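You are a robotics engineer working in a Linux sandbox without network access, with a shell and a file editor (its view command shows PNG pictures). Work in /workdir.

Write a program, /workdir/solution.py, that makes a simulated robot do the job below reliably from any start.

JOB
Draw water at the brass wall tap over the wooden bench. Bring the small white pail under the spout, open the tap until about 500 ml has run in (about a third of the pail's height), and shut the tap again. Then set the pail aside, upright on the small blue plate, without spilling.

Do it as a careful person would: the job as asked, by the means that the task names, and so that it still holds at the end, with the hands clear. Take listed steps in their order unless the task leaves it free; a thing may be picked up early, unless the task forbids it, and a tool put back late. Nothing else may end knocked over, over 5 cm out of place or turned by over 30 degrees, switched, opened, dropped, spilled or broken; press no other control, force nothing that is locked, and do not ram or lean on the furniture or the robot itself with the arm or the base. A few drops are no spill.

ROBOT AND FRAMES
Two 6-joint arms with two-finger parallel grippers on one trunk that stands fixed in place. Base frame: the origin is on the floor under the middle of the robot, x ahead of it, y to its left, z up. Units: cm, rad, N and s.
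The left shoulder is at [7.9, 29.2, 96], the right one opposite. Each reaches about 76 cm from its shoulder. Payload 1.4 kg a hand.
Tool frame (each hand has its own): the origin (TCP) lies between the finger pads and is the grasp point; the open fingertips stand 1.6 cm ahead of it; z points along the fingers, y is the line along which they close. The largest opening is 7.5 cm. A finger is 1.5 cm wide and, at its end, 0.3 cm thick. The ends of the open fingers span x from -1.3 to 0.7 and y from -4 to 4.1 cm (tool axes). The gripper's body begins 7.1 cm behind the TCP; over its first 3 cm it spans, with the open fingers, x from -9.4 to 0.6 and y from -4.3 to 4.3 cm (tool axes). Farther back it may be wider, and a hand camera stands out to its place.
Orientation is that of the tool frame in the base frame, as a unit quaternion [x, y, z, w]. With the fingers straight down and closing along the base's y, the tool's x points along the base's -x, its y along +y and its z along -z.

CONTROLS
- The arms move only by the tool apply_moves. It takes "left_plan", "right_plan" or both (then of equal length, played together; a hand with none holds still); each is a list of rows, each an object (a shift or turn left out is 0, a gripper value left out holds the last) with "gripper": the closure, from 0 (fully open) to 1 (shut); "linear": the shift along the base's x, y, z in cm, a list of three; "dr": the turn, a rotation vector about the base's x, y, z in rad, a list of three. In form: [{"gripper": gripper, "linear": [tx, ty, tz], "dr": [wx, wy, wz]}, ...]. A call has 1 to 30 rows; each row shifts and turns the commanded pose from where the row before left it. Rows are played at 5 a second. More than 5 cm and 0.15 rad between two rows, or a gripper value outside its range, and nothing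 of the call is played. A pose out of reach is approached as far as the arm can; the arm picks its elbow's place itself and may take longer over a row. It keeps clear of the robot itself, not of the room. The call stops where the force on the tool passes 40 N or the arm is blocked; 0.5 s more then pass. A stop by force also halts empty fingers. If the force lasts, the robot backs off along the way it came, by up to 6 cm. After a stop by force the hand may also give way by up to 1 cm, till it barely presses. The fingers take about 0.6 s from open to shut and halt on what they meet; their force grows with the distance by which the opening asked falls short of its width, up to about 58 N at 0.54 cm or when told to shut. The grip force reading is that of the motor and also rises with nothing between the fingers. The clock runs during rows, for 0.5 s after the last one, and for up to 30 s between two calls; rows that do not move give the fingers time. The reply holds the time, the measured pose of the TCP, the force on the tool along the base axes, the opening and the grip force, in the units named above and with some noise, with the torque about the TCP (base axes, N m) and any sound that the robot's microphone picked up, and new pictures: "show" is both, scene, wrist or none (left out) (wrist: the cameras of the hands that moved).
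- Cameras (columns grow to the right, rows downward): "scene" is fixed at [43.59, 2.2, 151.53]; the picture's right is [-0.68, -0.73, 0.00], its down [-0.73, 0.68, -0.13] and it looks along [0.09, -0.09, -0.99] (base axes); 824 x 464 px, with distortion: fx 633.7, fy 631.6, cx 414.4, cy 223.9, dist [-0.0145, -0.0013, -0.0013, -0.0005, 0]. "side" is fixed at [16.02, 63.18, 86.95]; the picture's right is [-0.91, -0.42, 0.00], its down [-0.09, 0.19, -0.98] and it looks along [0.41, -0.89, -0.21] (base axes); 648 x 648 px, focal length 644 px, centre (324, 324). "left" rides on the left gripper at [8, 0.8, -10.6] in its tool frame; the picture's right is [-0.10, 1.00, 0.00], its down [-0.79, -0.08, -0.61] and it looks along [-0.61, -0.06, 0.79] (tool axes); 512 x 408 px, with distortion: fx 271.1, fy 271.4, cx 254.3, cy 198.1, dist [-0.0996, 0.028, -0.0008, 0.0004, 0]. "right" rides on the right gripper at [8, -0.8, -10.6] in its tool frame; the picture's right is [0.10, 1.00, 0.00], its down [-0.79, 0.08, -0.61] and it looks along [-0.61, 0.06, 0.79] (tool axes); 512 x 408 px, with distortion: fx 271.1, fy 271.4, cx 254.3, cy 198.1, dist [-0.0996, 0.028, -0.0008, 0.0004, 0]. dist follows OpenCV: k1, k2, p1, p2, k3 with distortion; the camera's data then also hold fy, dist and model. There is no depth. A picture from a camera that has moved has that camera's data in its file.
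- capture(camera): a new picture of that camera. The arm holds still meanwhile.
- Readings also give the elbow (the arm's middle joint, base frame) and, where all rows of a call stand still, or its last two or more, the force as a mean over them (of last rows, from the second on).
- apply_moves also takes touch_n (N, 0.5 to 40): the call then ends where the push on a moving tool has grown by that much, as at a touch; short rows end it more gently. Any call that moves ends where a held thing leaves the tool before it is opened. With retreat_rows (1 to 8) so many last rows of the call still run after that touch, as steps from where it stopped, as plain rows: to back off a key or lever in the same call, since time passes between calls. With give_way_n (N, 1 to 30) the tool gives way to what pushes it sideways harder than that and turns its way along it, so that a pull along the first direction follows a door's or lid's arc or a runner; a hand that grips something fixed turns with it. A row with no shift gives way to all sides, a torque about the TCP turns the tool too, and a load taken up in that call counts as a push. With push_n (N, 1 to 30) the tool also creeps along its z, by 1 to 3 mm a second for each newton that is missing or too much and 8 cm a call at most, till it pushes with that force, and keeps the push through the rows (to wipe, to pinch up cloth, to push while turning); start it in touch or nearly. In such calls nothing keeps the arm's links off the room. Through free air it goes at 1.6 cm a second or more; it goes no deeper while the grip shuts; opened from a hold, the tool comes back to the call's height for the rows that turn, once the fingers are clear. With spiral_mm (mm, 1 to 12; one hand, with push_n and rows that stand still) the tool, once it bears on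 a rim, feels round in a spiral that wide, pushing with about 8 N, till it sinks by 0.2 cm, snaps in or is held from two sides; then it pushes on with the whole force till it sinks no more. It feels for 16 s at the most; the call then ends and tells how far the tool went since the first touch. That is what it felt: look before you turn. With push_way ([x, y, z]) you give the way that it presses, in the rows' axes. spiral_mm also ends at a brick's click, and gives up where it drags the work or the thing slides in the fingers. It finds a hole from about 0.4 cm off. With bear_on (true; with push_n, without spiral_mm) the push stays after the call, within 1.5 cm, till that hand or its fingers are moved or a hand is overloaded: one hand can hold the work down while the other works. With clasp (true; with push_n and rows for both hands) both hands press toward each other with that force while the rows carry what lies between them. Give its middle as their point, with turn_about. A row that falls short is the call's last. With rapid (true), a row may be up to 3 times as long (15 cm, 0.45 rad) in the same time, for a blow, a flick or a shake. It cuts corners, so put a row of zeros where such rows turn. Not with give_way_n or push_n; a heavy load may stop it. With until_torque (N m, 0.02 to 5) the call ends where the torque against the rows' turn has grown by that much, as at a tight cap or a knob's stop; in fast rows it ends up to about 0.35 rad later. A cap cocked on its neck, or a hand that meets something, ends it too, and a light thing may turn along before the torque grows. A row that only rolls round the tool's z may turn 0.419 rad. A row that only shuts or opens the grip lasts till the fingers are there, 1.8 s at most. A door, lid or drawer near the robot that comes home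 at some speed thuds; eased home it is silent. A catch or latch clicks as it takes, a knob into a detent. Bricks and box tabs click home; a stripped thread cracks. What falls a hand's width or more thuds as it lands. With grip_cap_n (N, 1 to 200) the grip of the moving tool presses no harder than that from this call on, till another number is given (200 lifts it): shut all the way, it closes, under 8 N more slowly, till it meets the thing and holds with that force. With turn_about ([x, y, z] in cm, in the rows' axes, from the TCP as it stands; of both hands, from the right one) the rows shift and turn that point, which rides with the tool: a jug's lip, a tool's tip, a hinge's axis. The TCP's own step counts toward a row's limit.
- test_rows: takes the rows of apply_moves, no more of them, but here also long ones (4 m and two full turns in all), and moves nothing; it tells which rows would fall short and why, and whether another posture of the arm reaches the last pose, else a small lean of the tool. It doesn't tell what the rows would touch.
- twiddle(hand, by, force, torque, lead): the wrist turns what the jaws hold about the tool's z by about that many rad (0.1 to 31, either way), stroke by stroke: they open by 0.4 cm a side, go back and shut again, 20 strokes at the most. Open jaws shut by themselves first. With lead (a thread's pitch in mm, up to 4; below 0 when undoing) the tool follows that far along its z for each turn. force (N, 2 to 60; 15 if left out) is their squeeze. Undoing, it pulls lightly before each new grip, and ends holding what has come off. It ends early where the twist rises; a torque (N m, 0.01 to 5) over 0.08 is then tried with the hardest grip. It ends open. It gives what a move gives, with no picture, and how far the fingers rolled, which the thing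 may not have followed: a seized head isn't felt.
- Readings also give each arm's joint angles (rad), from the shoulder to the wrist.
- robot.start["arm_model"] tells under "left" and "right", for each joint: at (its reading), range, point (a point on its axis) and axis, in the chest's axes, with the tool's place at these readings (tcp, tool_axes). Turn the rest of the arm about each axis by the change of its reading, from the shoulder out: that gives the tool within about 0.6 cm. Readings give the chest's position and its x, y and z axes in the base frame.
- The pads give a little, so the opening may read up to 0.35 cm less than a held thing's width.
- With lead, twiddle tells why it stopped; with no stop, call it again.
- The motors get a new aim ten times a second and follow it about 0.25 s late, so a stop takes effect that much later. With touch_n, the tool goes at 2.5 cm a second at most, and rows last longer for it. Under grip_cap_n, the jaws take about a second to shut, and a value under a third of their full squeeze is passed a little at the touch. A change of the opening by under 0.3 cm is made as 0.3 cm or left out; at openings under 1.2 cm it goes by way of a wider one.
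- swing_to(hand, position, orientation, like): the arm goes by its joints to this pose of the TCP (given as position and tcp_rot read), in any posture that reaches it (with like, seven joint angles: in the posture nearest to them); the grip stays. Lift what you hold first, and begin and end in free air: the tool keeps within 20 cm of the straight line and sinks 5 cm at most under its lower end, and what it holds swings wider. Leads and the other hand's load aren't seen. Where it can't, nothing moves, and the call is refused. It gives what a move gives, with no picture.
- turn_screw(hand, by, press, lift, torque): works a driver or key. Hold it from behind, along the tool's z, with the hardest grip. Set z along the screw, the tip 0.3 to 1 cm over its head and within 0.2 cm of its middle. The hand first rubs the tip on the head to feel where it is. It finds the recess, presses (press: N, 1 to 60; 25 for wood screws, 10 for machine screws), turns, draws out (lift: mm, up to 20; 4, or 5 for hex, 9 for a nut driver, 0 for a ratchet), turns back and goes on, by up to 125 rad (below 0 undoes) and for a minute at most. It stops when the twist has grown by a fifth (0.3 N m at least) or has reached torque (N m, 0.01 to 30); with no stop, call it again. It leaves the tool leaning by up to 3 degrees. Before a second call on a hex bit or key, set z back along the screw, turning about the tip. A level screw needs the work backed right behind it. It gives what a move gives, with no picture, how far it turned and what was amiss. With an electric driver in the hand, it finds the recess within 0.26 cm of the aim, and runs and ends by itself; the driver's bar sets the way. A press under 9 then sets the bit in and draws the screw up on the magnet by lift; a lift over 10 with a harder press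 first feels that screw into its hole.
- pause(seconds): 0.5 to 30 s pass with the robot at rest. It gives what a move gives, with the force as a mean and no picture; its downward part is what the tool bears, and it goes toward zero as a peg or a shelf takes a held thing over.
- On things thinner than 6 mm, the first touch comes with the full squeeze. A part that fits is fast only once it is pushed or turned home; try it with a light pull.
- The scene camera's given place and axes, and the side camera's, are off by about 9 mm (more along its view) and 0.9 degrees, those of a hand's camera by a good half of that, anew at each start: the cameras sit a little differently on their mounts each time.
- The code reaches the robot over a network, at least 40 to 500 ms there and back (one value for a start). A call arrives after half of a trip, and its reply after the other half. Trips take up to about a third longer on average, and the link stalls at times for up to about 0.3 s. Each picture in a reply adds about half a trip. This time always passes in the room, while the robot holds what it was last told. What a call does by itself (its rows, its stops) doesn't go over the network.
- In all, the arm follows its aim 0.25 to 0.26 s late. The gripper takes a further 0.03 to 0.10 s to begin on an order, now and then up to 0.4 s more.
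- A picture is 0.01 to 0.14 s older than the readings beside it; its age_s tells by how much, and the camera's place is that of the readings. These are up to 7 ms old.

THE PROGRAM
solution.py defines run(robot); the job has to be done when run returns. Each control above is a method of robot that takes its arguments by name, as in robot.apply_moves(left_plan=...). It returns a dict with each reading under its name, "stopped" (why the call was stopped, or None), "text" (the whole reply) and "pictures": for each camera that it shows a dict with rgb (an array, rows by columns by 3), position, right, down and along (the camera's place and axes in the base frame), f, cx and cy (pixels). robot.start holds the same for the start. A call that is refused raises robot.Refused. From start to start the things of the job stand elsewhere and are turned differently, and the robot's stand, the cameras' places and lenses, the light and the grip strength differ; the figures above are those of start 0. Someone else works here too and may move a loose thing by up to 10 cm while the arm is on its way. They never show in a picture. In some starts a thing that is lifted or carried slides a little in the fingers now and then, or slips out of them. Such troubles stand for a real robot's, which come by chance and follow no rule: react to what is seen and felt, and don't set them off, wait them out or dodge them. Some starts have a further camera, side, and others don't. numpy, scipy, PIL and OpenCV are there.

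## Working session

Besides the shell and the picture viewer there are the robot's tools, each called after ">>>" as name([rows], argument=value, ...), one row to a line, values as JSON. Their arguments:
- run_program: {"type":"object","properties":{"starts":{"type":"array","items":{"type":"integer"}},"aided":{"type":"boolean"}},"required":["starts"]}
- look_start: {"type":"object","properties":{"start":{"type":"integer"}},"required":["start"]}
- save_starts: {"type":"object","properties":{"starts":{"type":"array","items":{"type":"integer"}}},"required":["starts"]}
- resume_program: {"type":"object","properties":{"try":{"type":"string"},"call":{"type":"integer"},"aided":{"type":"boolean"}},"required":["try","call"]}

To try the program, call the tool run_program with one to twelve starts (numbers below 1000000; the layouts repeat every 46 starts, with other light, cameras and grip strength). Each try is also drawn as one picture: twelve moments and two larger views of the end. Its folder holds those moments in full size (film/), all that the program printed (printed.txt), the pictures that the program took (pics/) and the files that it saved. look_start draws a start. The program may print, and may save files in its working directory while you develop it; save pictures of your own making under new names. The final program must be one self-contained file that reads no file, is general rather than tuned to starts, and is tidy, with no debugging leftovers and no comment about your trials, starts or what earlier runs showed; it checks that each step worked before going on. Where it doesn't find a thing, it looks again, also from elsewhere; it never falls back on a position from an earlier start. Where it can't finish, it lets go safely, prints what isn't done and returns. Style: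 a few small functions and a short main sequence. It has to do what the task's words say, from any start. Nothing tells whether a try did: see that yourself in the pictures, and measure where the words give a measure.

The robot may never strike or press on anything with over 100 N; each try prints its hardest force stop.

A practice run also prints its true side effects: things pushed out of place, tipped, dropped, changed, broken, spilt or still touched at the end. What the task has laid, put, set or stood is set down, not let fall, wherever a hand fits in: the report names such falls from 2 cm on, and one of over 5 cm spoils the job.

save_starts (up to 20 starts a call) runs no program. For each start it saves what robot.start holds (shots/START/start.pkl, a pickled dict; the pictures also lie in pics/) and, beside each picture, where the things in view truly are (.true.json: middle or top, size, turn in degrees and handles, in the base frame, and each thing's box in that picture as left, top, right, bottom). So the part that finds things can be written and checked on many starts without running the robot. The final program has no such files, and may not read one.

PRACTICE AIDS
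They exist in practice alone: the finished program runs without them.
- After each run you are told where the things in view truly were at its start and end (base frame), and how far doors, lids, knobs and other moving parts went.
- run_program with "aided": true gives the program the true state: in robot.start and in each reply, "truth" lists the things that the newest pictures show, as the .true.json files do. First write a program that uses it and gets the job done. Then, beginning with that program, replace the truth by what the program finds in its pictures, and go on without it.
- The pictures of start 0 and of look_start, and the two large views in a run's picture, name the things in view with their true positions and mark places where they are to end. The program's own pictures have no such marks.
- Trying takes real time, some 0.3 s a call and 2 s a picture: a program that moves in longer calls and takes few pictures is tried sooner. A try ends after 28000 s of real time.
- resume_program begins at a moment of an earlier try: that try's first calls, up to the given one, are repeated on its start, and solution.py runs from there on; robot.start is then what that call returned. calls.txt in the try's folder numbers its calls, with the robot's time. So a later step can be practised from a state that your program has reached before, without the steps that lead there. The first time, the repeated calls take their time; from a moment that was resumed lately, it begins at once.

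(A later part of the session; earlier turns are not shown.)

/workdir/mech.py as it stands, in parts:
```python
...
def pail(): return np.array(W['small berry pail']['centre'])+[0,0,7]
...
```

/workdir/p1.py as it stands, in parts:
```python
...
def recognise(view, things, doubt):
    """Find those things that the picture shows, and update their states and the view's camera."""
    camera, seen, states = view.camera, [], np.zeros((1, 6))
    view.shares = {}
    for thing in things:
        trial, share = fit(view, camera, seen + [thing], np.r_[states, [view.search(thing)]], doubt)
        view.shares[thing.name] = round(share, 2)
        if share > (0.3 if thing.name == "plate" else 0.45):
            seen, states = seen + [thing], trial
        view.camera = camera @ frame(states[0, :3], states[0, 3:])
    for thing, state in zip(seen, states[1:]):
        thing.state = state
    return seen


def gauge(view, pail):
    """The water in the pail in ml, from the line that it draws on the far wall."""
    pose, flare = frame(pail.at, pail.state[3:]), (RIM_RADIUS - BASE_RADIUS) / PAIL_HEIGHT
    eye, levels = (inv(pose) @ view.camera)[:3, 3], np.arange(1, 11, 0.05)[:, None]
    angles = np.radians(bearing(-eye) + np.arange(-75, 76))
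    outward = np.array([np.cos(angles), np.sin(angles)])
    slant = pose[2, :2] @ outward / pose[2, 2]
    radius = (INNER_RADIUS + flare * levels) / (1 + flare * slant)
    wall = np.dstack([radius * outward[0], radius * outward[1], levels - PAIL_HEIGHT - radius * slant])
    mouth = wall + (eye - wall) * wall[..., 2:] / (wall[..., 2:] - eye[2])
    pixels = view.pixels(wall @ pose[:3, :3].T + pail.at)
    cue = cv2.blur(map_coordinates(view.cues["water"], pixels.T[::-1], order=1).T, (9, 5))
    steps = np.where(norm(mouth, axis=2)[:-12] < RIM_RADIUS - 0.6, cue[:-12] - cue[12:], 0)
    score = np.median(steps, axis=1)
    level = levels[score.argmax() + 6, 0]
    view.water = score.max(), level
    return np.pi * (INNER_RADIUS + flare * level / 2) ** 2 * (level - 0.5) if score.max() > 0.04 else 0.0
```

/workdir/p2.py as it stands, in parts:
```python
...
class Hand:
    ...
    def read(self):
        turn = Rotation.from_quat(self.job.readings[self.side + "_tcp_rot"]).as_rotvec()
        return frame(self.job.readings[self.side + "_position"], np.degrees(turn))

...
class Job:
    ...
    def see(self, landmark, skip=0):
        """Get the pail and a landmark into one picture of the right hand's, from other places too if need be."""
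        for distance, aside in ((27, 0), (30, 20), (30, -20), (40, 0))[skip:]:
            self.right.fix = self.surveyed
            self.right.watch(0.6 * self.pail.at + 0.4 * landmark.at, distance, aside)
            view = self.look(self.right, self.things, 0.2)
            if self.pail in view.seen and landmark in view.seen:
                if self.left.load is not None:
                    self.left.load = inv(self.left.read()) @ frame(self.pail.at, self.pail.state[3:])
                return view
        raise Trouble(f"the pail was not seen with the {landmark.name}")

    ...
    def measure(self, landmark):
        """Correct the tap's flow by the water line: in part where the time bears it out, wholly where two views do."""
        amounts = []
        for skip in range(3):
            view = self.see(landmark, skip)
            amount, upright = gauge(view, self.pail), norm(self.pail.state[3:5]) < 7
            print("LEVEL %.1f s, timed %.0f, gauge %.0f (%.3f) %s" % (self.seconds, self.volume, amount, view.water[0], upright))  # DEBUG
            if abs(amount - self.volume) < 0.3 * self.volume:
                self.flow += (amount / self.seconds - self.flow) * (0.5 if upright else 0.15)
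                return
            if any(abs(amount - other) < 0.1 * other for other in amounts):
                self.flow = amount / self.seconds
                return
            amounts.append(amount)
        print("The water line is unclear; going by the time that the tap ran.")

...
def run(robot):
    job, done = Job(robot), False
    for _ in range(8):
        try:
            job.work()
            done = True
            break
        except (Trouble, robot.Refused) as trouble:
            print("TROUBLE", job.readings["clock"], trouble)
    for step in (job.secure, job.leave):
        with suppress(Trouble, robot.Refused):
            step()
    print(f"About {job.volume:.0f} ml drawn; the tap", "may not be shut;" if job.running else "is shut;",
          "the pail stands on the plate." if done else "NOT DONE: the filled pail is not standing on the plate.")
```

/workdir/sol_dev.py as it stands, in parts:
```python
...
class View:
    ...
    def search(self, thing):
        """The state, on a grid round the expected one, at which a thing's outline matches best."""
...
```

View /workdir/v/a.png

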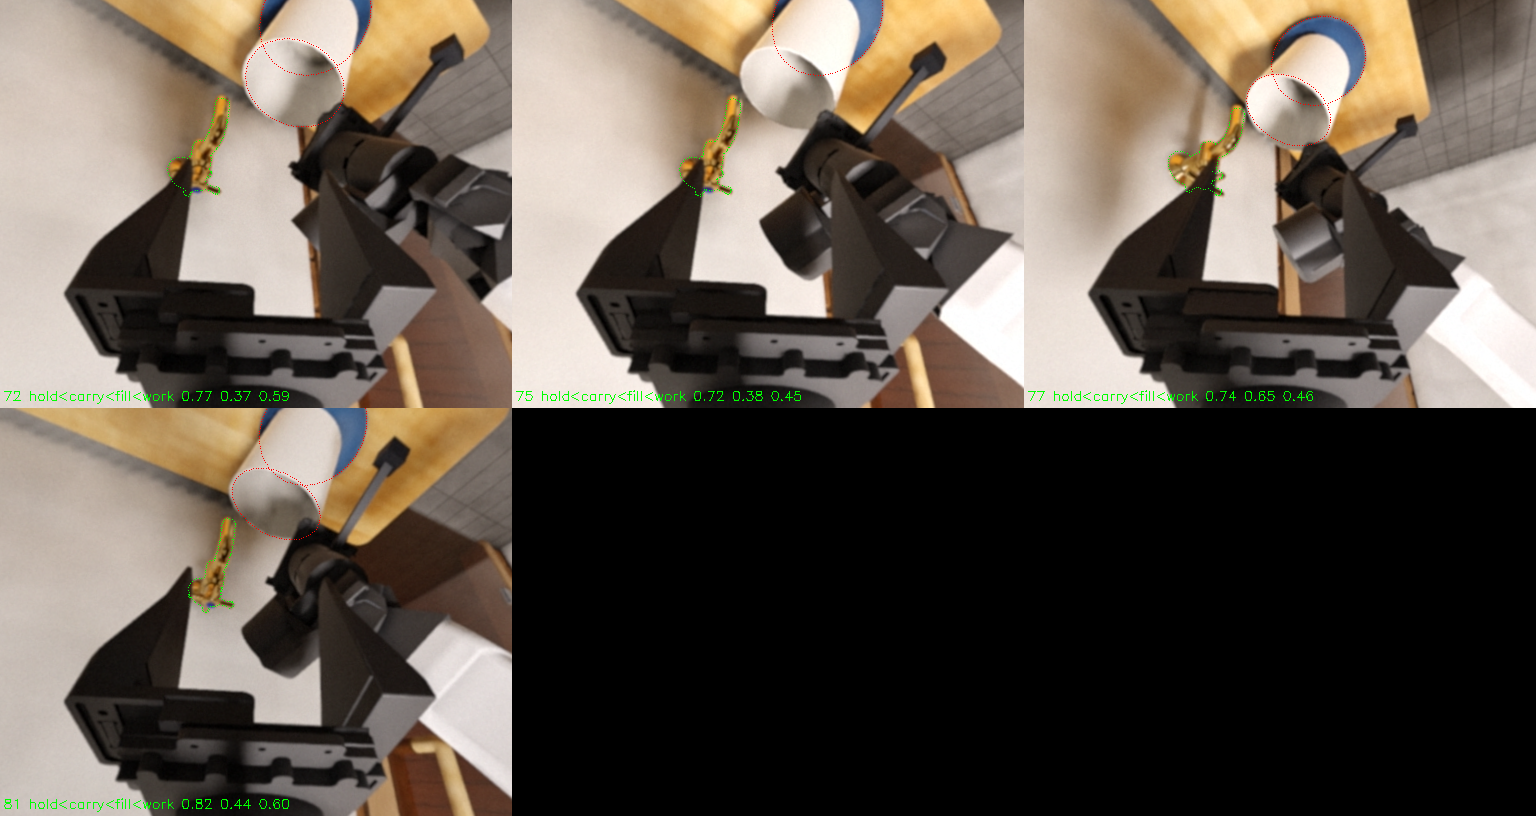

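```bash
cd /workdir && grep -h "^LOOK" runs/04[0-4]_*/log.txt | python -c "
import sys,re,collections
d=collections.defaultdict(list)
for l in sys.stdin:
    who=l.split()[4].split('<')[0]
    m=re.search(r'\{.*\}',l); s=eval(m.group(0))
    for k,v in s.items(): d[k,who].append(v)
import numpy as np
for k in sorted(d):
    v=np.array(d[k]); print(k,len(v),np.histogram(v,[0,.1,.2,.25,.3,.35,.4,.45,.5,.55,.6,.7,1.1])[0])
"; grep -H "^LOOK" runs/04[0-4]_*/log.txt | grep -E "'pail': 0\.(3|4)[0-9]?[,}]" | cut -c1-150
```

```text
('pail', 'approach') 159 [  0   1   0   0   0   1   0   0   1   0   3 153]
('pail', 'check_shut') 92 [ 0  0  0  0  0  0  0  0  0  0 47 45]
('pail', 'hold') 671 [  0   1   0   0   0   2   4  14  20  80 403 147]
('pail', 'measure') 126 [ 0  0  0  0  0  0  0  0  2  0 60 64]
('pail', 'serve') 36 [ 0  0  0  0  0  0  2  2  3 11 11  7]
('pail', 'survey') 48 [ 0  0  3  2  4  0  1  0  0  2  4 32]
('plate', 'approach') 159 [61 18  4 10 15 13  4  5  6  8  7  8]
('plate', 'check_shut') 92 [ 6  1  6  6 16 30 13  2  4  2  6  0]
('plate', 'hold') 671 [43 50 49 57 95 92 82 45 36 32 36 54]
('plate', 'measure') 126 [ 7  1  7  4 19 22  8  1  2  8 27 20]
('plate', 'serve') 36 [ 0  0  0  0  0  3  1  1  1  1 10 19]
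('plate', 'survey') 48 [ 0  0  0  0  0  0  0  0  0  0  0 48]
('tap', 'approach') 159 [44 28  5 11 14  4  2  9  5  4 13 20]
('tap', 'check_shut') 92 [ 0  0  0  0  0  0  0  0  0  0  0 92]
('tap', 'grasp_tap') 184 [ 0  0  0  0  0  0  0  0  2 19 64 99]
('tap', 'hold') 671 [ 10   8   1   1   1   2   2   1   1   3  18 623]
('tap', 'measure') 126 [ 9  7  1  2  0  1  1  3  1  1  2 98]
('tap', 'serve') 36 [10  4  1  1  1  2  2  1  2  2  2  8]
('tap', 'survey') 48 [ 3  0  0  0  0  0  0  0  3  1  0 41]
runs/042_start24/log.txt:LOOK 183 right t372.5 hold<serve<work {'tap': 0.63, 'plate': 0.7, 'pail': 0.49} fix [-1.13 -1.97  0.66] [-2.16  1.45 -2.56] t
runs/042_start3/log.txt:LOOK 177 right t362.5 serve<work {'tap': 0.0, 'plate': 0.74, 'pail': 0.49} fix [ 0.17 -0.59  0.87] [-1.47 -1.75 -0.63] tips No
runs/042_start33/log.txt:LOOK 5 right t11.0 survey<work {'tap': 0.51, 'plate': 0.98, 'pail': 0.3} fix [ 0.56 -0.85  0.36] [-2.13  1.86 -3.58] tips Non
runs/042_start35/log.txt:LOOK 9 right t17.5 approach<take<fetch<work {'tap': 0.54, 'plate': 0.0, 'pail': 0.35} fix [-0.99 -1.4   0.67] [-4.12  0.65 -0
runs/043_start14/log.txt:LOOK 49 right t85.8 hold<carry<fill<work {'tap': 0.84, 'plate': 0.35, 'pail': 0.48} fix [ 0.63 -1.73  0.13] [-2.89 -0.63 -1.4
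runs/043_start14/log.txt:LOOK 56 right t95.6 hold<carry<fill<work {'tap': 0.85, 'plate': 0.33, 'pail': 0.38} fix [ 0.49 -1.77  0.24] [-2.88 -0.64 -1.4
runs/043_start14/log.txt:LOOK 133 right t223.4 hold<carry<serve<work {'tap': 0.94, 'plate': 0.31, 'pail': 0.47} fix [-0.07 -1.59  0.51] [-2.95 -0.41 -
runs/043_start29/log.txt:LOOK 159 right t325.8 serve<work {'tap': 0.85, 'plate': 0.36, 'pail': 0.44} fix [ 0.04 -0.95  0.74] [-1.98 -2.18  0.36] tips 
runs/043_start29/log.txt:LOOK 161 right t330.0 serve<work {'tap': 0.53, 'plate': 0.44, 'pail': 0.47} fix [-0.24 -0.58  0.16] [-1.13 -2.67  0.45] tips 
runs/043_start33/log.txt:LOOK 5 right t10.7 survey<work {'tap': 0.52, 'plate': 0.99, 'pail': 0.3} fix [ 0.59 -0.75  0.34] [-2.08  1.9  -3.59] tips Non
runs/043_start4/log.txt:LOOK 85 right t146.4 hold<carry<fill<work {'tap': 0.88, 'plate': 0.51, 'pail': 0.46} fix [-1.13  0.02  1.25] [-0.44 -1.56 -2.8
runs/043_start4/log.txt:LOOK 90 right t155.6 hold<carry<fill<work {'tap': 0.86, 'plate': 0.51, 'pail': 0.45} fix [-0.99  0.08  1.23] [-0.39 -1.56 -2.8
runs/043_start41/log.txt:LOOK 89 right t144.0 hold<carry<fill<work {'tap': 0.71, 'plate': 0.33, 'pail': 0.42} fix [-1.12 -0.44  0.5 ] [-2.98  1.61 -0.
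runs/043_start41/log.txt:LOOK 91 right t147.3 hold<carry<fill<work {'tap': 0.58, 'plate': 0.57, 'pail': 0.49} fix [-2.09 -0.3   0.89] [-3.33  0.52 -0.
runs/043_start41/log.txt:LOOK 102 right t163.8 hold<carry<fill<work {'tap': 0.69, 'plate': 0.41, 'pail': 0.49} fix [-0.41  0.01  0.18] [-2.89  1.66 -0
runs/043_start41/log.txt:LOOK 140 right t217.5 hold<carry<fill<work {'tap': 0.71, 'plate': 0.42, 'pail': 0.48} fix [-0.69 -0.06  0.23] [-2.94  1.65 -0
runs/043_start41/log.txt:LOOK 239 right t382.0 hold<carry<fill<work {'tap': 0.8, 'plate': 0.27, 'pail': 0.41} fix [-0.8  -0.05  0.58] [-2.88  1.71 -0.
runs/043_start41/log.txt:LOOK 241 right t385.2 hold<carry<fill<work {'tap': 0.75, 'plate': 0.64, 'pail': 0.37} fix [-2.15  0.04  1.22] [-3.27  0.65 -0
runs/044_start19/log.txt:LOOK 66 right t121.3 hold<carry<fill<work {'tap': 0.92, 'plate': 0.5, 'pail': 0.41} fix [ 1.46 -0.33  0.83] [-0.04 -1.38 -1.7
runs/044_start19/log.txt:LOOK 152 right t286.0 hold<carry<serve<work {'tap': 0.88, 'plate': 0.43, 'pail': 0.4} fix [ 1.74 -0.28  0.58] [-0.07 -1.37 -1
runs/044_start30/log.txt:LOOK 3 right t6.4 survey<work {'tap': 0.94, 'plate': 1.0, 'pail': 0.4} fix [-0.18 -0.33  0.18] [-1.86  1.68 -0.45] tips None
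runs/044_start30/log.txt:LOOK 78 right t145.4 hold<carry<fill<work {'tap': 0.91, 'plate': 0.23, 'pail': 0.48} fix [ 1.17 -0.78 -0.24] [-2.04  1.43 -0.
runs/044_start36/log.txt:LOOK 5 right t10.8 survey<work {'tap': 0.86, 'plate': 0.92, 'pail': 0.32} fix [0.43 0.16 0.29] [-0.53 -2.79 -0.47] tips None
runs/044_start36/log.txt:LOOK 169 right t280.4 serve<work {'tap': 0.95, 'plate': 0.39, 'pail': 0.4} fix [ 0.13 -0.4   1.16] [-0.16 -2.63 -0.5 ] tips N
runs/044_start41/log.txt:LOOK 75 right t127.6 hold<carry<fill<work {'tap': 0.72, 'plate': 0.38, 'pail': 0.45} fix [-0.89 -0.41  0.44] [-2.96  1.65 -0.
runs/044_start41/log.txt:LOOK 77 right t130.9 hold<carry<fill<work {'tap': 0.74, 'plate': 0.65, 'pail': 0.45} fix [-1.89 -0.11  0.79] [-3.29  0.57 -0.
runs/044_start41/log.txt:LOOK 95 right t153.0 hold<carry<fill<work {'tap': 0.77, 'plate': 0.38, 'pail': 0.48} fix [-0.93  0.03  0.25] [-2.92  1.68 -0.
runs/044_start41/log.txt:LOOK 100 right t158.2 hold<carry<fill<work {'tap': 0.79, 'plate': 0.38, 'pail': 0.48} fix [-0.87  0.03  0.23] [-2.92  1.68 -0
runs/044_start41/log.txt:LOOK 125 right t184.3 hold<carry<fill<work {'tap': 0.8, 'plate': 0.39, 'pail': 0.47} fix [-1.02 -0.02  0.28] [-2.93  1.67 -0.
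runs/044_start45/log.txt:LOOK 5 right t10.9 survey<work {'tap': 0.84, 'plate': 0.72, 'pail': 0.33} fix [ 0.11 -0.3  -0.48] [-1.33 -0.83 -0.62] tips No
```

```bash
cd /workdir && for r in runs/04[34]_*; do echo "$r: $(grep 'LEVEL .* s,' $r/log.txt | sed -E 's/LEVEL //; s/, timed//; s/, gauge//; s/True/U/; s/False/L/' | tr '\n' '|')"; done
```

```text
runs/043_start10: 12.2 s 283 302 (0.116) L|20.9 s 490 468 (0.096) U|20.9 s 479 490 (0.128) U|
runs/043_start14: 12.0 s 278 271 (0.129) L|21.7 s 501 484 (0.092) U|21.7 s 493 484 (0.136) U|
runs/043_start16: 12.4 s 288 302 (0.106) L|21.2 s 496 501 (0.123) U|
runs/043_start24: 12.4 s 288 308 (0.095) L|22.0 s 516 0 (0.016) U|22.0 s 516 518 (0.066) U|22.0 s 517 501 (0.112) U|
runs/043_start29: 12.4 s 288 360 (0.087) L|20.7 s 498 479 (0.086) U|20.7 s 489 495 (0.117) U|
runs/043_start3: 12.4 s 288 292 (0.092) L|21.9 s 509 506 (0.076) U|21.9 s 508 518 (0.089) U|
runs/043_start33: 11.7 s 271 318 (0.109) L|21.1 s 502 495 (0.086) U|21.1 s 499 495 (0.134) U|
runs/043_start34: 12.7 s 295 297 (0.111) L|21.8 s 506 529 (0.088) U|21.8 s 518 518 (0.111) U|
runs/043_start35: 12.5 s 290 292 (0.094) L|21.4 s 497 534 (0.099) U|21.4 s 516 518 (0.128) U|
runs/043_start4: 12.5 s 290 292 (0.097) L|21.5 s 499 0 (0.029) U|21.5 s 499 562 (0.054) U|21.5 s 531 534 (0.059) U|
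runs/043_start41: 
runs/043_start44: 12.0 s 278 287 (0.091) L|21.5 s 501 484 (0.065) U|21.5 s 493 490 (0.111) U|
runs/044_start0: 12.1 s 281 276 (0.114) L|21.7 s 502 495 (0.081) U|21.7 s 499 484 (0.118) U|
runs/044_start17: 12.1 s 281 302 (0.094) L|21.7 s 509 506 (0.063) U|21.7 s 508 523 (0.111) U|
runs/044_start19: 12.5 s 290 282 (0.090) L|21.7 s 501 506 (0.104) U|
runs/044_start21: 12.4 s 288 271 (0.104) L|22.1 s 508 518 (0.119) U|
runs/044_start28: 12.4 s 288 292 (0.099) L|21.9 s 509 518 (0.072) U|21.9 s 513 506 (0.103) U|
runs/044_start29: 12.7 s 295 339 (0.086) L|21.0 s 498 392 (0.044) U|24.9 s 528 607 (0.084) U|24.9 s 568 590 (0.110) U|
runs/044_start3: 12.4 s 288 261 (0.082) L|22.2 s 508 501 (0.080) U|22.2 s 504 501 (0.106) U|
runs/044_start30: 12.6 s 292 302 (0.110) L|21.6 s 504 523 (0.085) U|21.6 s 513 523 (0.103) U|
runs/044_start36: 11.9 s 276 297 (0.114) L|21.4 s 502 506 (0.085) U|21.4 s 504 484 (0.111) U|
runs/044_start4: 12.5 s 290 302 (0.092) L|21.5 s 502 0 (0.011) U|21.5 s 502 512 (0.052) U|21.5 s 507 506 (0.085) U|
runs/044_start41: 12.3 s 285 318 (0.102) L|20.9 s 493 506 (0.078) U|20.9 s 500 490 (0.109) U|
runs/044_start45: 11.7 s 271 323 (0.092) L|20.9 s 499 484 (0.081) U|20.9 s 492 490 (0.094) U|
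```

```bash
cd /workdir && for r in 044_start19 044_start21 043_start16; do echo == $r; n=$(grep -n TROUBLE runs/$r/log.txt | head -1 | cut -d: -f1); sed -n "$((n-12)),$((n+12))p" runs/$r/log.txt | sed -E 's/ +/ /g; s/\[ /[/g; s/ \]/]/g' | cut -c1-230; grep TROUBLE runs/$r/log.txt; done
```

```text
== 044_start19
 head 0.6 (true -0.0) anchor [-1.98 0.9] plate [50.11 14.75] true [50.0, 14.9, 46.2] pail [62.39 1.46 53.01] lean 12.1 true [62.3, 1.4, 53.0] 11
LEVEL head 0.6
 127 l t230.0 bear<hold<fill to [66.3 6.73 60.8] err [-1.92 0.79 -3.24] [1.8 4.6 0.1] F [4.0, -1.9, -9.6] w 0.84 el 1.059 ht -21/66 lag [2.7 -1.2 4.5 -3.4 -6.8 0.2] 
 128 l t231.6 hold<fill to [64.11 7.59 58.28] err [-0.33 0.33 -0.82] [0.6 0.1 -0.] F [5.3, -1.7, -10.7] w 0.84 el 1.103 ht -18/63 lag [3. -1.5 5.4 -3.8 -7. 0.] 
 129 l t233.7 hold<fill to [64.11 7.59 58.28] err [-0.6 0.47 -0.93] [1.3 1.4 0.2] F [5.0, -1.7, -9.0] w 0.84 el 1.117 ht -18/61 lag [3.2 -1.8 5.6 -4.7 -7.7 -0.1] slack 0.7
 130 l t236.1 hold<fill to [64.11 7.59 58.28] err [-0.61 0.42 -0.98] [1.6 1.7 0.4] F [1.1, -0.4, -6.9] w 0.84 el 1.112 ht -18/61 lag [3.1 -1.8 5.4 -5.1 -7.6 -0.5] slack 2.2
 131 l t238.4 hold<fill to [64.11 7.59 58.28] err [-0.51 0.18 -0.83] [1.1 1.8 -0.] F [5.2, -2.2, -11.1] w 0.84 el 1.105 ht -18/61 lag [3.4 -1.8 5.8 -5.6 -8.6 -0.2] slack 2.7
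 132 l t241.0 hold<fill to [64.11 7.59 58.28] err [0.08 -0.1 -0.06] [0.1 0.2 -0.1] F [2.9, -2.5, -8.0] w 0.84 el 1.096 ht -19/63 lag [3.3 -1.8 5.9 -5.7 -8.6 -0.3] slack 2.7
 133 l t243.7 hold<fill to [63.84 7.63 58.31] err [-0.61 0.27 -0.69] [0.1 0.3 -0.3] F [3.6, -1.8, -10.9] w 0.84 el 1.133 ht -16/60 lag [3.9 -2.1 6.6 -5.7 -9.1 -0.] slack 2.7
 134 l t246.2 hold<fill to [63.84 7.63 58.31] err [0.17 -0.11 0.24] [-0.2 -0.6 0.1] F [6.9, -2.0, -12.0] w 0.84 el 1.11 ht -16/60 lag [3.7 -1.9 6.4 -5.8 -9. -0.4] slack 2.7
 TEXT 135 stopped in row 10 (left hand): the arm was blocked; the commanded pose is now the measured one ['stopped in row 10 (left hand): the arm was blocked; the commanded pose is now the measured one']
 135 l t249.5 hold<fill to [63.58 7.66 58.31] err [-1.23 0.82 -1.37] [2. 2.6 -0.3] F [0.0, 0.4, -1.7] w 0.84 el 1.119 ht -12/54 lag [1.7 -1. 1.6 -4.7 -5.6 -1.4] slack 5.3
TROUBLE 249.5 the left arm stopped: stopped in row 10 (left hand): the arm was blocked; the commanded pose is now the measured one
 136 l t252.6 hold<carry to [61.83 8.76 60.41] err [-0.45 0.15 -0.51] [-0. 0.3 -0.6] F [-4.4, 2.5, -1.6] w 0.84 el 1.255 ht -10/51 lag [3.7 -1.9 4.1 -7. -9.8 -1.2] slack 2.7
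 137 l t255.0 hold<carry to [61.83 8.76 60.41] err [-0.78 0.32 -0.68] [1. 1.7 0.2] F [1.2, 0.1, -7.5] w 0.84 el 1.248 ht -8/49 lag [4. -2. 5.2 -7.1 -10.4 -1.2] slack 2.6
 138 l t257.3 hold<carry to [61.83 8.76 60.41] err [-0.07 -0. -0.05] [0.6 0.6 0.] F [0.6, 0.0, -6.0] w 0.84 el 1.23 ht -8/50 lag [3.9 -2. 5.3 -7.4 -10.6 -1.] slack 2.7
 139 l t260.0 hold<carry to [61.32 9.03 60.45] err [-0.12 0.12 -0.09] [0. 0. -0.4] F [7.9, -2.9, -14.3] w 0.84 el 1.229 ht -6/48 lag [4.1 -2.1 5.3 -7.1 -10.6 -0.6] slack 2.7
 140 l t262.7 hold<carry to [60.81 9.27 60.52] err [0.21 -0.14 0.47] [-0.1 -0.9 -0.2] F [3.1, -0.5, -8.0] w 0.84 el 1.203 ht -1/47 lag [3.9 -2. 4.9 -6.7 -9.9 -0.7] slack 2.7
 141 l t265.4 hold<carry to [60.33 9.49 60.8] err [0.01 0.09 0.32] [0.1 -0.1 -0.2] F [1.5, -1.0, -7.4] w 0.84 el 1.166 ht 3/44 lag [3.8 -2. 4.6 -6.5 -10. -0.6] slack 2.7
LOOK 142 right t266.4 hold<carry<serve<work {'tap': 0.89, 'plate': 0.4, 'pail': 0.63} fix [1.06 -0.29 1.15] [-0.12 -1.39 -1.69] tips None
 head 0.0 (true -0.0) anchor [-1.98 0.9] plate [49.83 15.35] true [49.6, 15.3, 46.2] pail [58.53 5.18 55.16] lean 11.9 true [57.9, 4.9, 55.7] 16
 143 l t269.6 hold<carry to [59.67 10.07 61.04] err [-0.09 -0.25 -0.16] [-0.3 -0.4 0.] F [1.4, -0.1, -7.7] w 0.84 el 1.192 ht 3/42 lag [4. -1.8 4.9 -6.3 -9.8 -0.7] slack 2.5
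 144 l t272.1 hold<carry to [58.99 10.57 60.96] err [0.21 -0.26 0.46] [-0.7 -0.9 0.3] F [2.7, -1.7, -9.2] w 0.84 el 1.213 ht 3/41 lag [3.7 -1.6 4.4 -5.7 -8.9 -0.8] slack 2.6
LOOK 145 right t273.1 hold<carry<serve<work {'tap': 0.9, 'plate': 0.37, 'pail': 0.55} fix [1.13 -0.28 1.12] [-0.14 -1.4 -1.7] tips None
 head 0.0 (true -0.0) anchor [-1.98 0.9] plate [49.9 15.33] true [49.6, 15.3, 46.2] pail [56.97 6. 55.49] lean 15.4 true [56.4, 5.4, 56.2] 18
TROUBLE 249.5 the left arm stopped: stopped in row 10 (left hand): the arm was blocked; the commanded pose is now the measured one
== 044_start21
 head -0.1 (true -0.0) anchor [-1.69 1.36] plate [45.35 16.36] true [45.1, 16.2, 46.2] pail [62.51 1.13 53.08] lean 12.8 true [62.4, 1.1, 53.0] 11
LEVEL head -0.1
 105 l t213.2 bear<hold<fill to [66.26 5.87 61.92] err [-1.79 0.79 -3.29] [2.6 4.9 0.3] F [-5.1, 1.5, 1.4] w 1.17 el 1.086 ht -21/70 lag [2.6 -1.1 4.7 -4.5 -7.6 -0.2] 
 106 l t215.0 hold<fill to [64.2 6.76 59.36] err [-0.18 0.28 -0.78] [-0.2 -0.7 -0.4] F [4.4, -1.5, -11.3] w 1.17 el 1.129 ht -19/68 lag [2.8 -1.4 5.5 -4. -7.1 0.2] 
 107 l t217.4 hold<fill to [64.2 6.76 59.36] err [-0.55 0.36 -0.87] [1.2 1.1 0.6] F [7.2, -2.8, -11.5] w 1.17 el 1.148 ht -18/66 lag [3.1 -1.6 5.8 -4.8 -7.6 -0.5] slack 0.6
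 108 l t219.7 hold<fill to [64.2 6.76 59.36] err [-0.6 0.36 -1.] [1.5 1.7 0.4] F [6.1, -2.2, -9.9] w 1.17 el 1.143 ht -18/65 lag [3. -1.6 5.7 -5.1 -7.7 -0.5] slack 2.0
 109 l t222.2 hold<fill to [64.2 6.76 59.36] err [-0.34 0.21 -0.75] [1. 1.8 0.2] F [5.4, -1.5, -9.2] w 1.17 el 1.134 ht -19/65 lag [3. -1.6 5.8 -5.4 -8.5 -0.6] slack 2.7
 110 l t224.9 hold<fill to [64.2 6.76 59.36] err [0.17 -0.32 0.08] [-0. -0.1 -0.3] F [5.7, -1.1, -12.3] w 1.17 el 1.124 ht -19/67 lag [2.9 -1.3 5.7 -5.4 -8. -0.4] slack 2.7
 111 l t227.8 hold<fill to [63.94 6.84 59.33] err [-0.64 0.54 -0.89] [0.5 0.9 -0.1] F [6.5, -1.8, -12.8] w 1.17 el 1.169 ht -16/63 lag [3.6 -2. 6.6 -5.7 -9.1 -0.4] slack 2.7
 112 l t230.6 hold<fill to [63.94 6.84 59.33] err [-0.01 -0.08 -0.07] [0. -0.2 -0.1] F [7.7, -3.3, -12.8] w 1.17 el 1.148 ht -17/64 lag [3.5 -1.7 6.7 -5.9 -9.2 -0.5] slack 2.7
 TEXT 113 stopped in row 10 (left hand): the arm was blocked; the commanded pose is now the measured one ['stopped in row 10 (left hand): the arm was blocked; the commanded pose is now the measured one']
 113 l t234.1 hold<fill to [63.69 6.91 59.27] err [-1.14 0.74 -1.57] [2.3 2.8 -0.5] F [0.9, -0.6, -1.1] w 1.17 el 1.159 ht -14/58 lag [1.4 -0.9 1.6 -4.2 -5.4 -1.5] slack 5.5
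TROUBLE 234.1 the left arm stopped: stopped in row 10 (left hand): the arm was blocked; the commanded pose is now the measured one
 114 l t237.0 hold<carry to [62. 8.1 59.07] err [-0.72 0.36 -0.73] [0.8 1.4 -0.4] F [-4.7, 1.1, -4.2] w 1.15 el 1.279 ht -13/57 lag [3.8 -2.1 5.2 -7.1 -10.5 -1.1] slack 2.0
 115 l t239.5 hold<carry to [62. 8.1 59.07] err [-0.46 0.36 -0.48] [1. 0.9 0.1] F [6.6, -2.3, -14.1] w 1.15 el 1.274 ht -12/57 lag [3.6 -2.1 5.3 -7.3 -10.3 -1.3] slack 2.7
 TEXT 116 stopped in row 8 (left hand): the arm was blocked; the commanded pose is now the measured one ['stopped in row 8 (left hand): the arm was blocked; the commanded pose is now the measured one']
 116 l t242.7 hold<carry to [62. 8.1 59.07] err [-1.14 0.52 -1.33] [1.3 2.7 0.1] F [2.8, -1.5, -3.9] w 1.1 el 1.276 ht -13/55 lag [0.7 -0.2 0.9 -0.3 -1.8 -0.] slack 4.7
TROUBLE 242.7 the left arm stopped: stopped in row 8 (left hand): the arm was blocked; the commanded pose is now the measured one
 117 l t245.8 hold<carry to [60.36 9.02 60.29] err [-0.66 0.24 -1.19] [-1. -0.3 -0.9] F [-2.5, 1.5, -5.4] w 1.08 el 1.388 ht -12/54 lag [3.4 -1.7 4.7 -3.9 -7.6 -0.1] slack 1.2
 118 l t248.3 hold<carry to [60.36 9.02 60.29] err [-0.45 0.2 -0.74] [0.4 0.7 -0.3] F [3.9, -1.1, -9.9] w 1.08 el 1.37 ht -10/52 lag [3.2 -1.5 4.8 -3.9 -7.4 -0.] slack 2.1
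 119 l t250.9 hold<carry to [60.36 9.02 60.29] err [-0.24 0.26 -0.32] [0.8 0.6 0.] F [-0.4, 0.0, -6.3] w 1.08 el 1.367 ht -9/52 lag [3.2 -1.7 4.8 -4.1 -7.3 -0.] slack 2.5
 120 l t253.7 hold<carry to [59.88 9.39 61.23] err [0.06 -0.07 -0.28] [0.1 0. -0.7] F [-2.5, 1.1, -4.9] w 1.08 el 1.384 ht -8/51 lag [3.2 -1.6 4.8 -4.2 -7.6 0.3] slack 2.7
 121 l t256.5 hold<carry to [59.39 9.76 61.39] err [0.09 -0.11 0.31] [0. -0.3 -0.2] F [7.4, -2.2, -12.2] w 1.06 el 1.4 ht -5/49 lag [3.4 -1.7 4.9 -4.4 -7.9 0.1] slack 2.2
 122 r t258.2 watch<hold<carry to [50.11 -5.49 85.01] err [0.03 -0.12 -0.69] [-0.4 0.8 -0.4] F [5.1, 1.8, -1.8] w 7.5 el 1.162 ht 36/20 lag [-0.1 -0.2 0.5 0.6 -0.3 0.7] 
LOOK 123 right t259.3 hold<carry<serve<work {'tap': 0.87, 'plate': 0.7, 'pail': 0.6} fix [1.2 -0.68 0.81] [-1.86 -1.71 -0.72] tips None
TROUBLE 234.1 the left arm stopped: stopped in row 10 (left hand): the arm was blocked; the commanded pose is now the measured one
TROUBLE 242.7 the left arm stopped: stopped in row 8 (left hand): the arm was blocked; the commanded pose is now the measured one
== 043_start16
 127 r t218.6 let_go<work_tap<fill<w to [59.35 5.7 80.22] err [-0.04 -0.4 -1.49] [-0.4 1.3 0.4] F [5.1, 4.0, -2.2] w 4.52 el 1.304 ht -1/70 lag [0.1 0.2 1.1 0.9 -0.7 -0.2] 
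 128 r t219.8 let_go<work_tap<fill<w to [59.35 5.7 80.22] err [-0.05 0.02 -0.09] [0. 0.3 0.2] F [2.0, 1.3, -2.1] w 4.52 el 1.306 ht -1/71 lag [0.1 0.2 1.2 0.9 -1.1 -0.3] 
 129 r grip 7.5 -> 7.51 0.1
 130 r t224.4 watch<check_shut<fill< to [52.16 -4.27 85.35] err [0.11 0.39 1.38] [1. -1. -0.9] F [-2.2, -0.8, -1.1] w 7.51 el 0.946 ht 32/22 lag [0. -0.2 -0.2 -0.1 0.6 0.2] 
LOOK 131 right t225.2 check_shut<fill<work {'tap': 0.91, 'plate': 0.23, 'pail': 0.63} fix [-0.64 -1.56 0.75] [-0.37 -0.64 -1.11] tips None
 head -0.0 (true -0.0) anchor [-0.62 1.86] pail [63.24 6.46 53.19] lean 13.9 true [63.0, 6.4, 53.0] 12
LEVEL head -0.0
 132 l t228.1 hold<fill to [64.05 11.87 59.42] err [-0.56 0.34 -0.81] [0.3 0.7 -0.1] F [1.4, -0.3, -8.8] w 0.95 el 1.285 ht -16/65 lag [3.3 -1.6 6. -4.7 -8.8 -0.5] slack 0.6
 133 l t230.2 hold<fill to [64.05 11.87 59.42] err [-0.59 0.37 -0.9] [0.8 1.5 0.1] F [2.7, -1.0, -8.6] w 0.95 el 1.281 ht -16/64 lag [3.1 -1.6 5.6 -4.4 -8.4 -0.4] slack 2.2
 134 l t232.5 hold<fill to [64.05 11.87 59.42] err [-0.48 0.15 -0.71] [0.8 1.4 -0.1] F [3.2, -0.8, -8.3] w 0.95 el 1.278 ht -16/65 lag [3.3 -1.6 5.9 -4.7 -8.9 -0.2] slack 2.7
 TEXT 135 stopped in row 9 (left hand): the arm was blocked; the commanded pose is now the measured one ['stopped in row 9 (left hand): the arm was blocked; the commanded pose is now the measured one']
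 135 l t235.4 hold<fill to [63.77 11.99 60.13] err [-1.63 0.92 -2.52] [3.3 4.1 -0.2] F [2.6, -0.5, -3.0] w 0.88 el 1.312 ht -12/59 lag [1.4 -0.9 1.1 -4.6 -5.1 -1.9] slack 4.9
TROUBLE 235.4 the left arm stopped: stopped in row 9 (left hand): the arm was blocked; the commanded pose is now the measured one
 136 l t238.5 hold<carry to [61.92 13.11 61.52] err [0.16 0.05 0.16] [-1. -1.7 0.1] F [-4.6, 2.1, -3.7] w 0.88 el 1.435 ht -11/57 lag [2.6 -1.5 2.6 -5.5 -7.4 -1.7] slack 2.7
 137 l t240.8 hold<carry to [61.92 13.11 61.52] err [-0.28 0.01 -0.05] [-0.3 0.2 -0.1] F [-1.8, 1.1, -8.4] w 0.88 el 1.436 ht -11/55 lag [3.9 -2. 5.1 -6.6 -9.7 -2.1] slack 0.0
 138 l t243.3 hold<carry to [61.71 13.31 61.74] err [0.06 -0.18 0.4] [-0.9 -0.5 -0.4] F [2.2, -1.0, -9.7] w 0.88 el 1.4 ht -10/51 lag [3.6 -1.7 4.4 -5.7 -8.7 -1.7] slack 0.4
 139 l t244.9 hold<carry to [61.51 13.49 62.03] err [0.12 -0.1 0.34] [-0.4 -0.5 -0.4] F [1.8, -0.8, -9.9] w 0.88 el 1.353 ht -8/48 lag [3.7 -1.8 4.4 -5.6 -8.5 -1.6] 
 140 l t246.6 hold<carry to [61.32 13.66 62.53] err [0.27 -0.04 0.39] [-0.4 -1.2 0.1] F [-1.6, 0.0, -10.6] w 0.88 el 1.306 ht -5/45 lag [3.4 -1.7 4. -5.2 -7.3 -1.8] 
 141 l t248.3 hold<carry to [61.16 13.82 62.94] err [0.62 -0.29 0.96] [-0.6 -1. -0.1] F [-4.0, 2.1, -6.3] w 0.88 el 1.213 ht -3/41 lag [2.8 -1.4 3. -4.7 -6.2 -1.7] 
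 142 l t249.6 hold<carry to [61.16 13.82 62.94] err [0.63 -0.32 0.92] [-0.6 -1.1 -0.3] F [6.1, -1.2, -8.1] w 0.88 el 1.213 ht -3/41 lag [2.2 -1.1 2.1 -4.1 -5. -1.4] 
 143 l t250.9 hold<carry to [61.16 13.82 62.94] err [0.48 -0.29 0.7] [-0.3 -1.2 -0.1] F [-5.6, 2.8, -3.3] w 0.88 el 1.222 ht -3/41 lag [1.7 -0.8 1.4 -3.8 -3.9 -1.3] 
LOOK 144 right t251.8 hold<carry<serve<work {'tap': 0.95, 'plate': 0.1, 'pail': 0.68} fix [-0.45 -1.53 0.59] [-0.39 -0.64 -1.11] tips None
 head 0.0 (true -0.0) anchor [-0.62 1.86] pail [59.09 10.29 57.48] lean 17.0 true [58.5, 9.6, 57.8] 19
 145 l t253.8 hold<carry to [60.93 13.68 62.79] err [0.58 -0.12 0.82] [-0.3 -1.9 0.4] F [-2.0, 0.6, -4.7] w 0.88 el 1.21 ht -2/40 lag [1.1 -0.7 0.6 -3.6 -1.9 -1.7] 
 146 l t255.1 hold<carry to [60.93 13.68 62.79] err [0.48 -0.08 0.58] [-0.2 -0.9 0.5] F [-3.9, 0.9, -2.0] w 0.88 el 1.19 ht -2/39 lag [0.6 -0.6 -0. -3.5 -1. -2.1] 
TROUBLE 235.4 the left arm stopped: stopped in row 9 (left hand): the arm was blocked; the commanded pose is now the measured one
```

```bash
cd /workdir && cp p2.py p2_v44.py && cp p1.py p1_v44.py && python - <<'E'
s=open('p2.py').read()
def rep(a,b):
    global s
    assert s.count(a)==1,a
    s=s.replace(a,b)
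rep('''        """Correct the tap's flow by the water line: in part where the time bears it out, wholly where two views do."""
        amounts = []
        for skip in range(3):
            view = self.see(landmark, skip)
            amount, upright = gauge(view, self.pail), norm(self.pail.state[3:5]) < 7
            print("LEVEL %.1f s, timed %.0f, gauge %.0f (%.3f) %s" % (self.seconds, self.volume, amount, view.water[0], upright))  # DEBUG
            if abs(amount - self.volume) < 0.3 * self.volume:
                self.flow += (amount / self.seconds - self.flow) * (0.5 if upright else 0.15)
                return
''','''        """Check the timed volume against the water line, and correct the tap's flow where two views tell against it."""
        amounts = []
        for skip in range(3):
            view = self.see(landmark, skip)
            amount, lean = gauge(view, self.pail), norm(self.pail.state[3:5])
            print("LEVEL %.1f s, timed %.0f, gauge %.0f (%.3f) lean %.0f" % (self.seconds, self.volume, amount, view.water[0], lean))  # DEBUG
            if abs(amount - self.volume) < (0.1 + lean / 60) * self.volume:
                return
''')
rep("((27, 0), (30, 20), (30, -20), (40, 0))","((27, 10), (30, 25), (32, -10), (40, 5))")
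rep("for _ in range(8):","for _ in range(12):")
open('p2.py','w').write(s)
s=open('p1.py').read()
rep('''        if share > (0.3 if thing.name == "plate" else 0.45):''','''        if share > {"tap": 0.45, "plate": 0.3, "pail": 0.45 if thing.doubt[0] > 3 else 0.35}[thing.name]:''')
rep("score.max() > 0.04 else","score.max() > 0.05 else")
open('p1.py','w').write(s)
E
cat p1.py p2.py dbg.py > solution.py; python -c "import solution"
```

```text
(no output)
```

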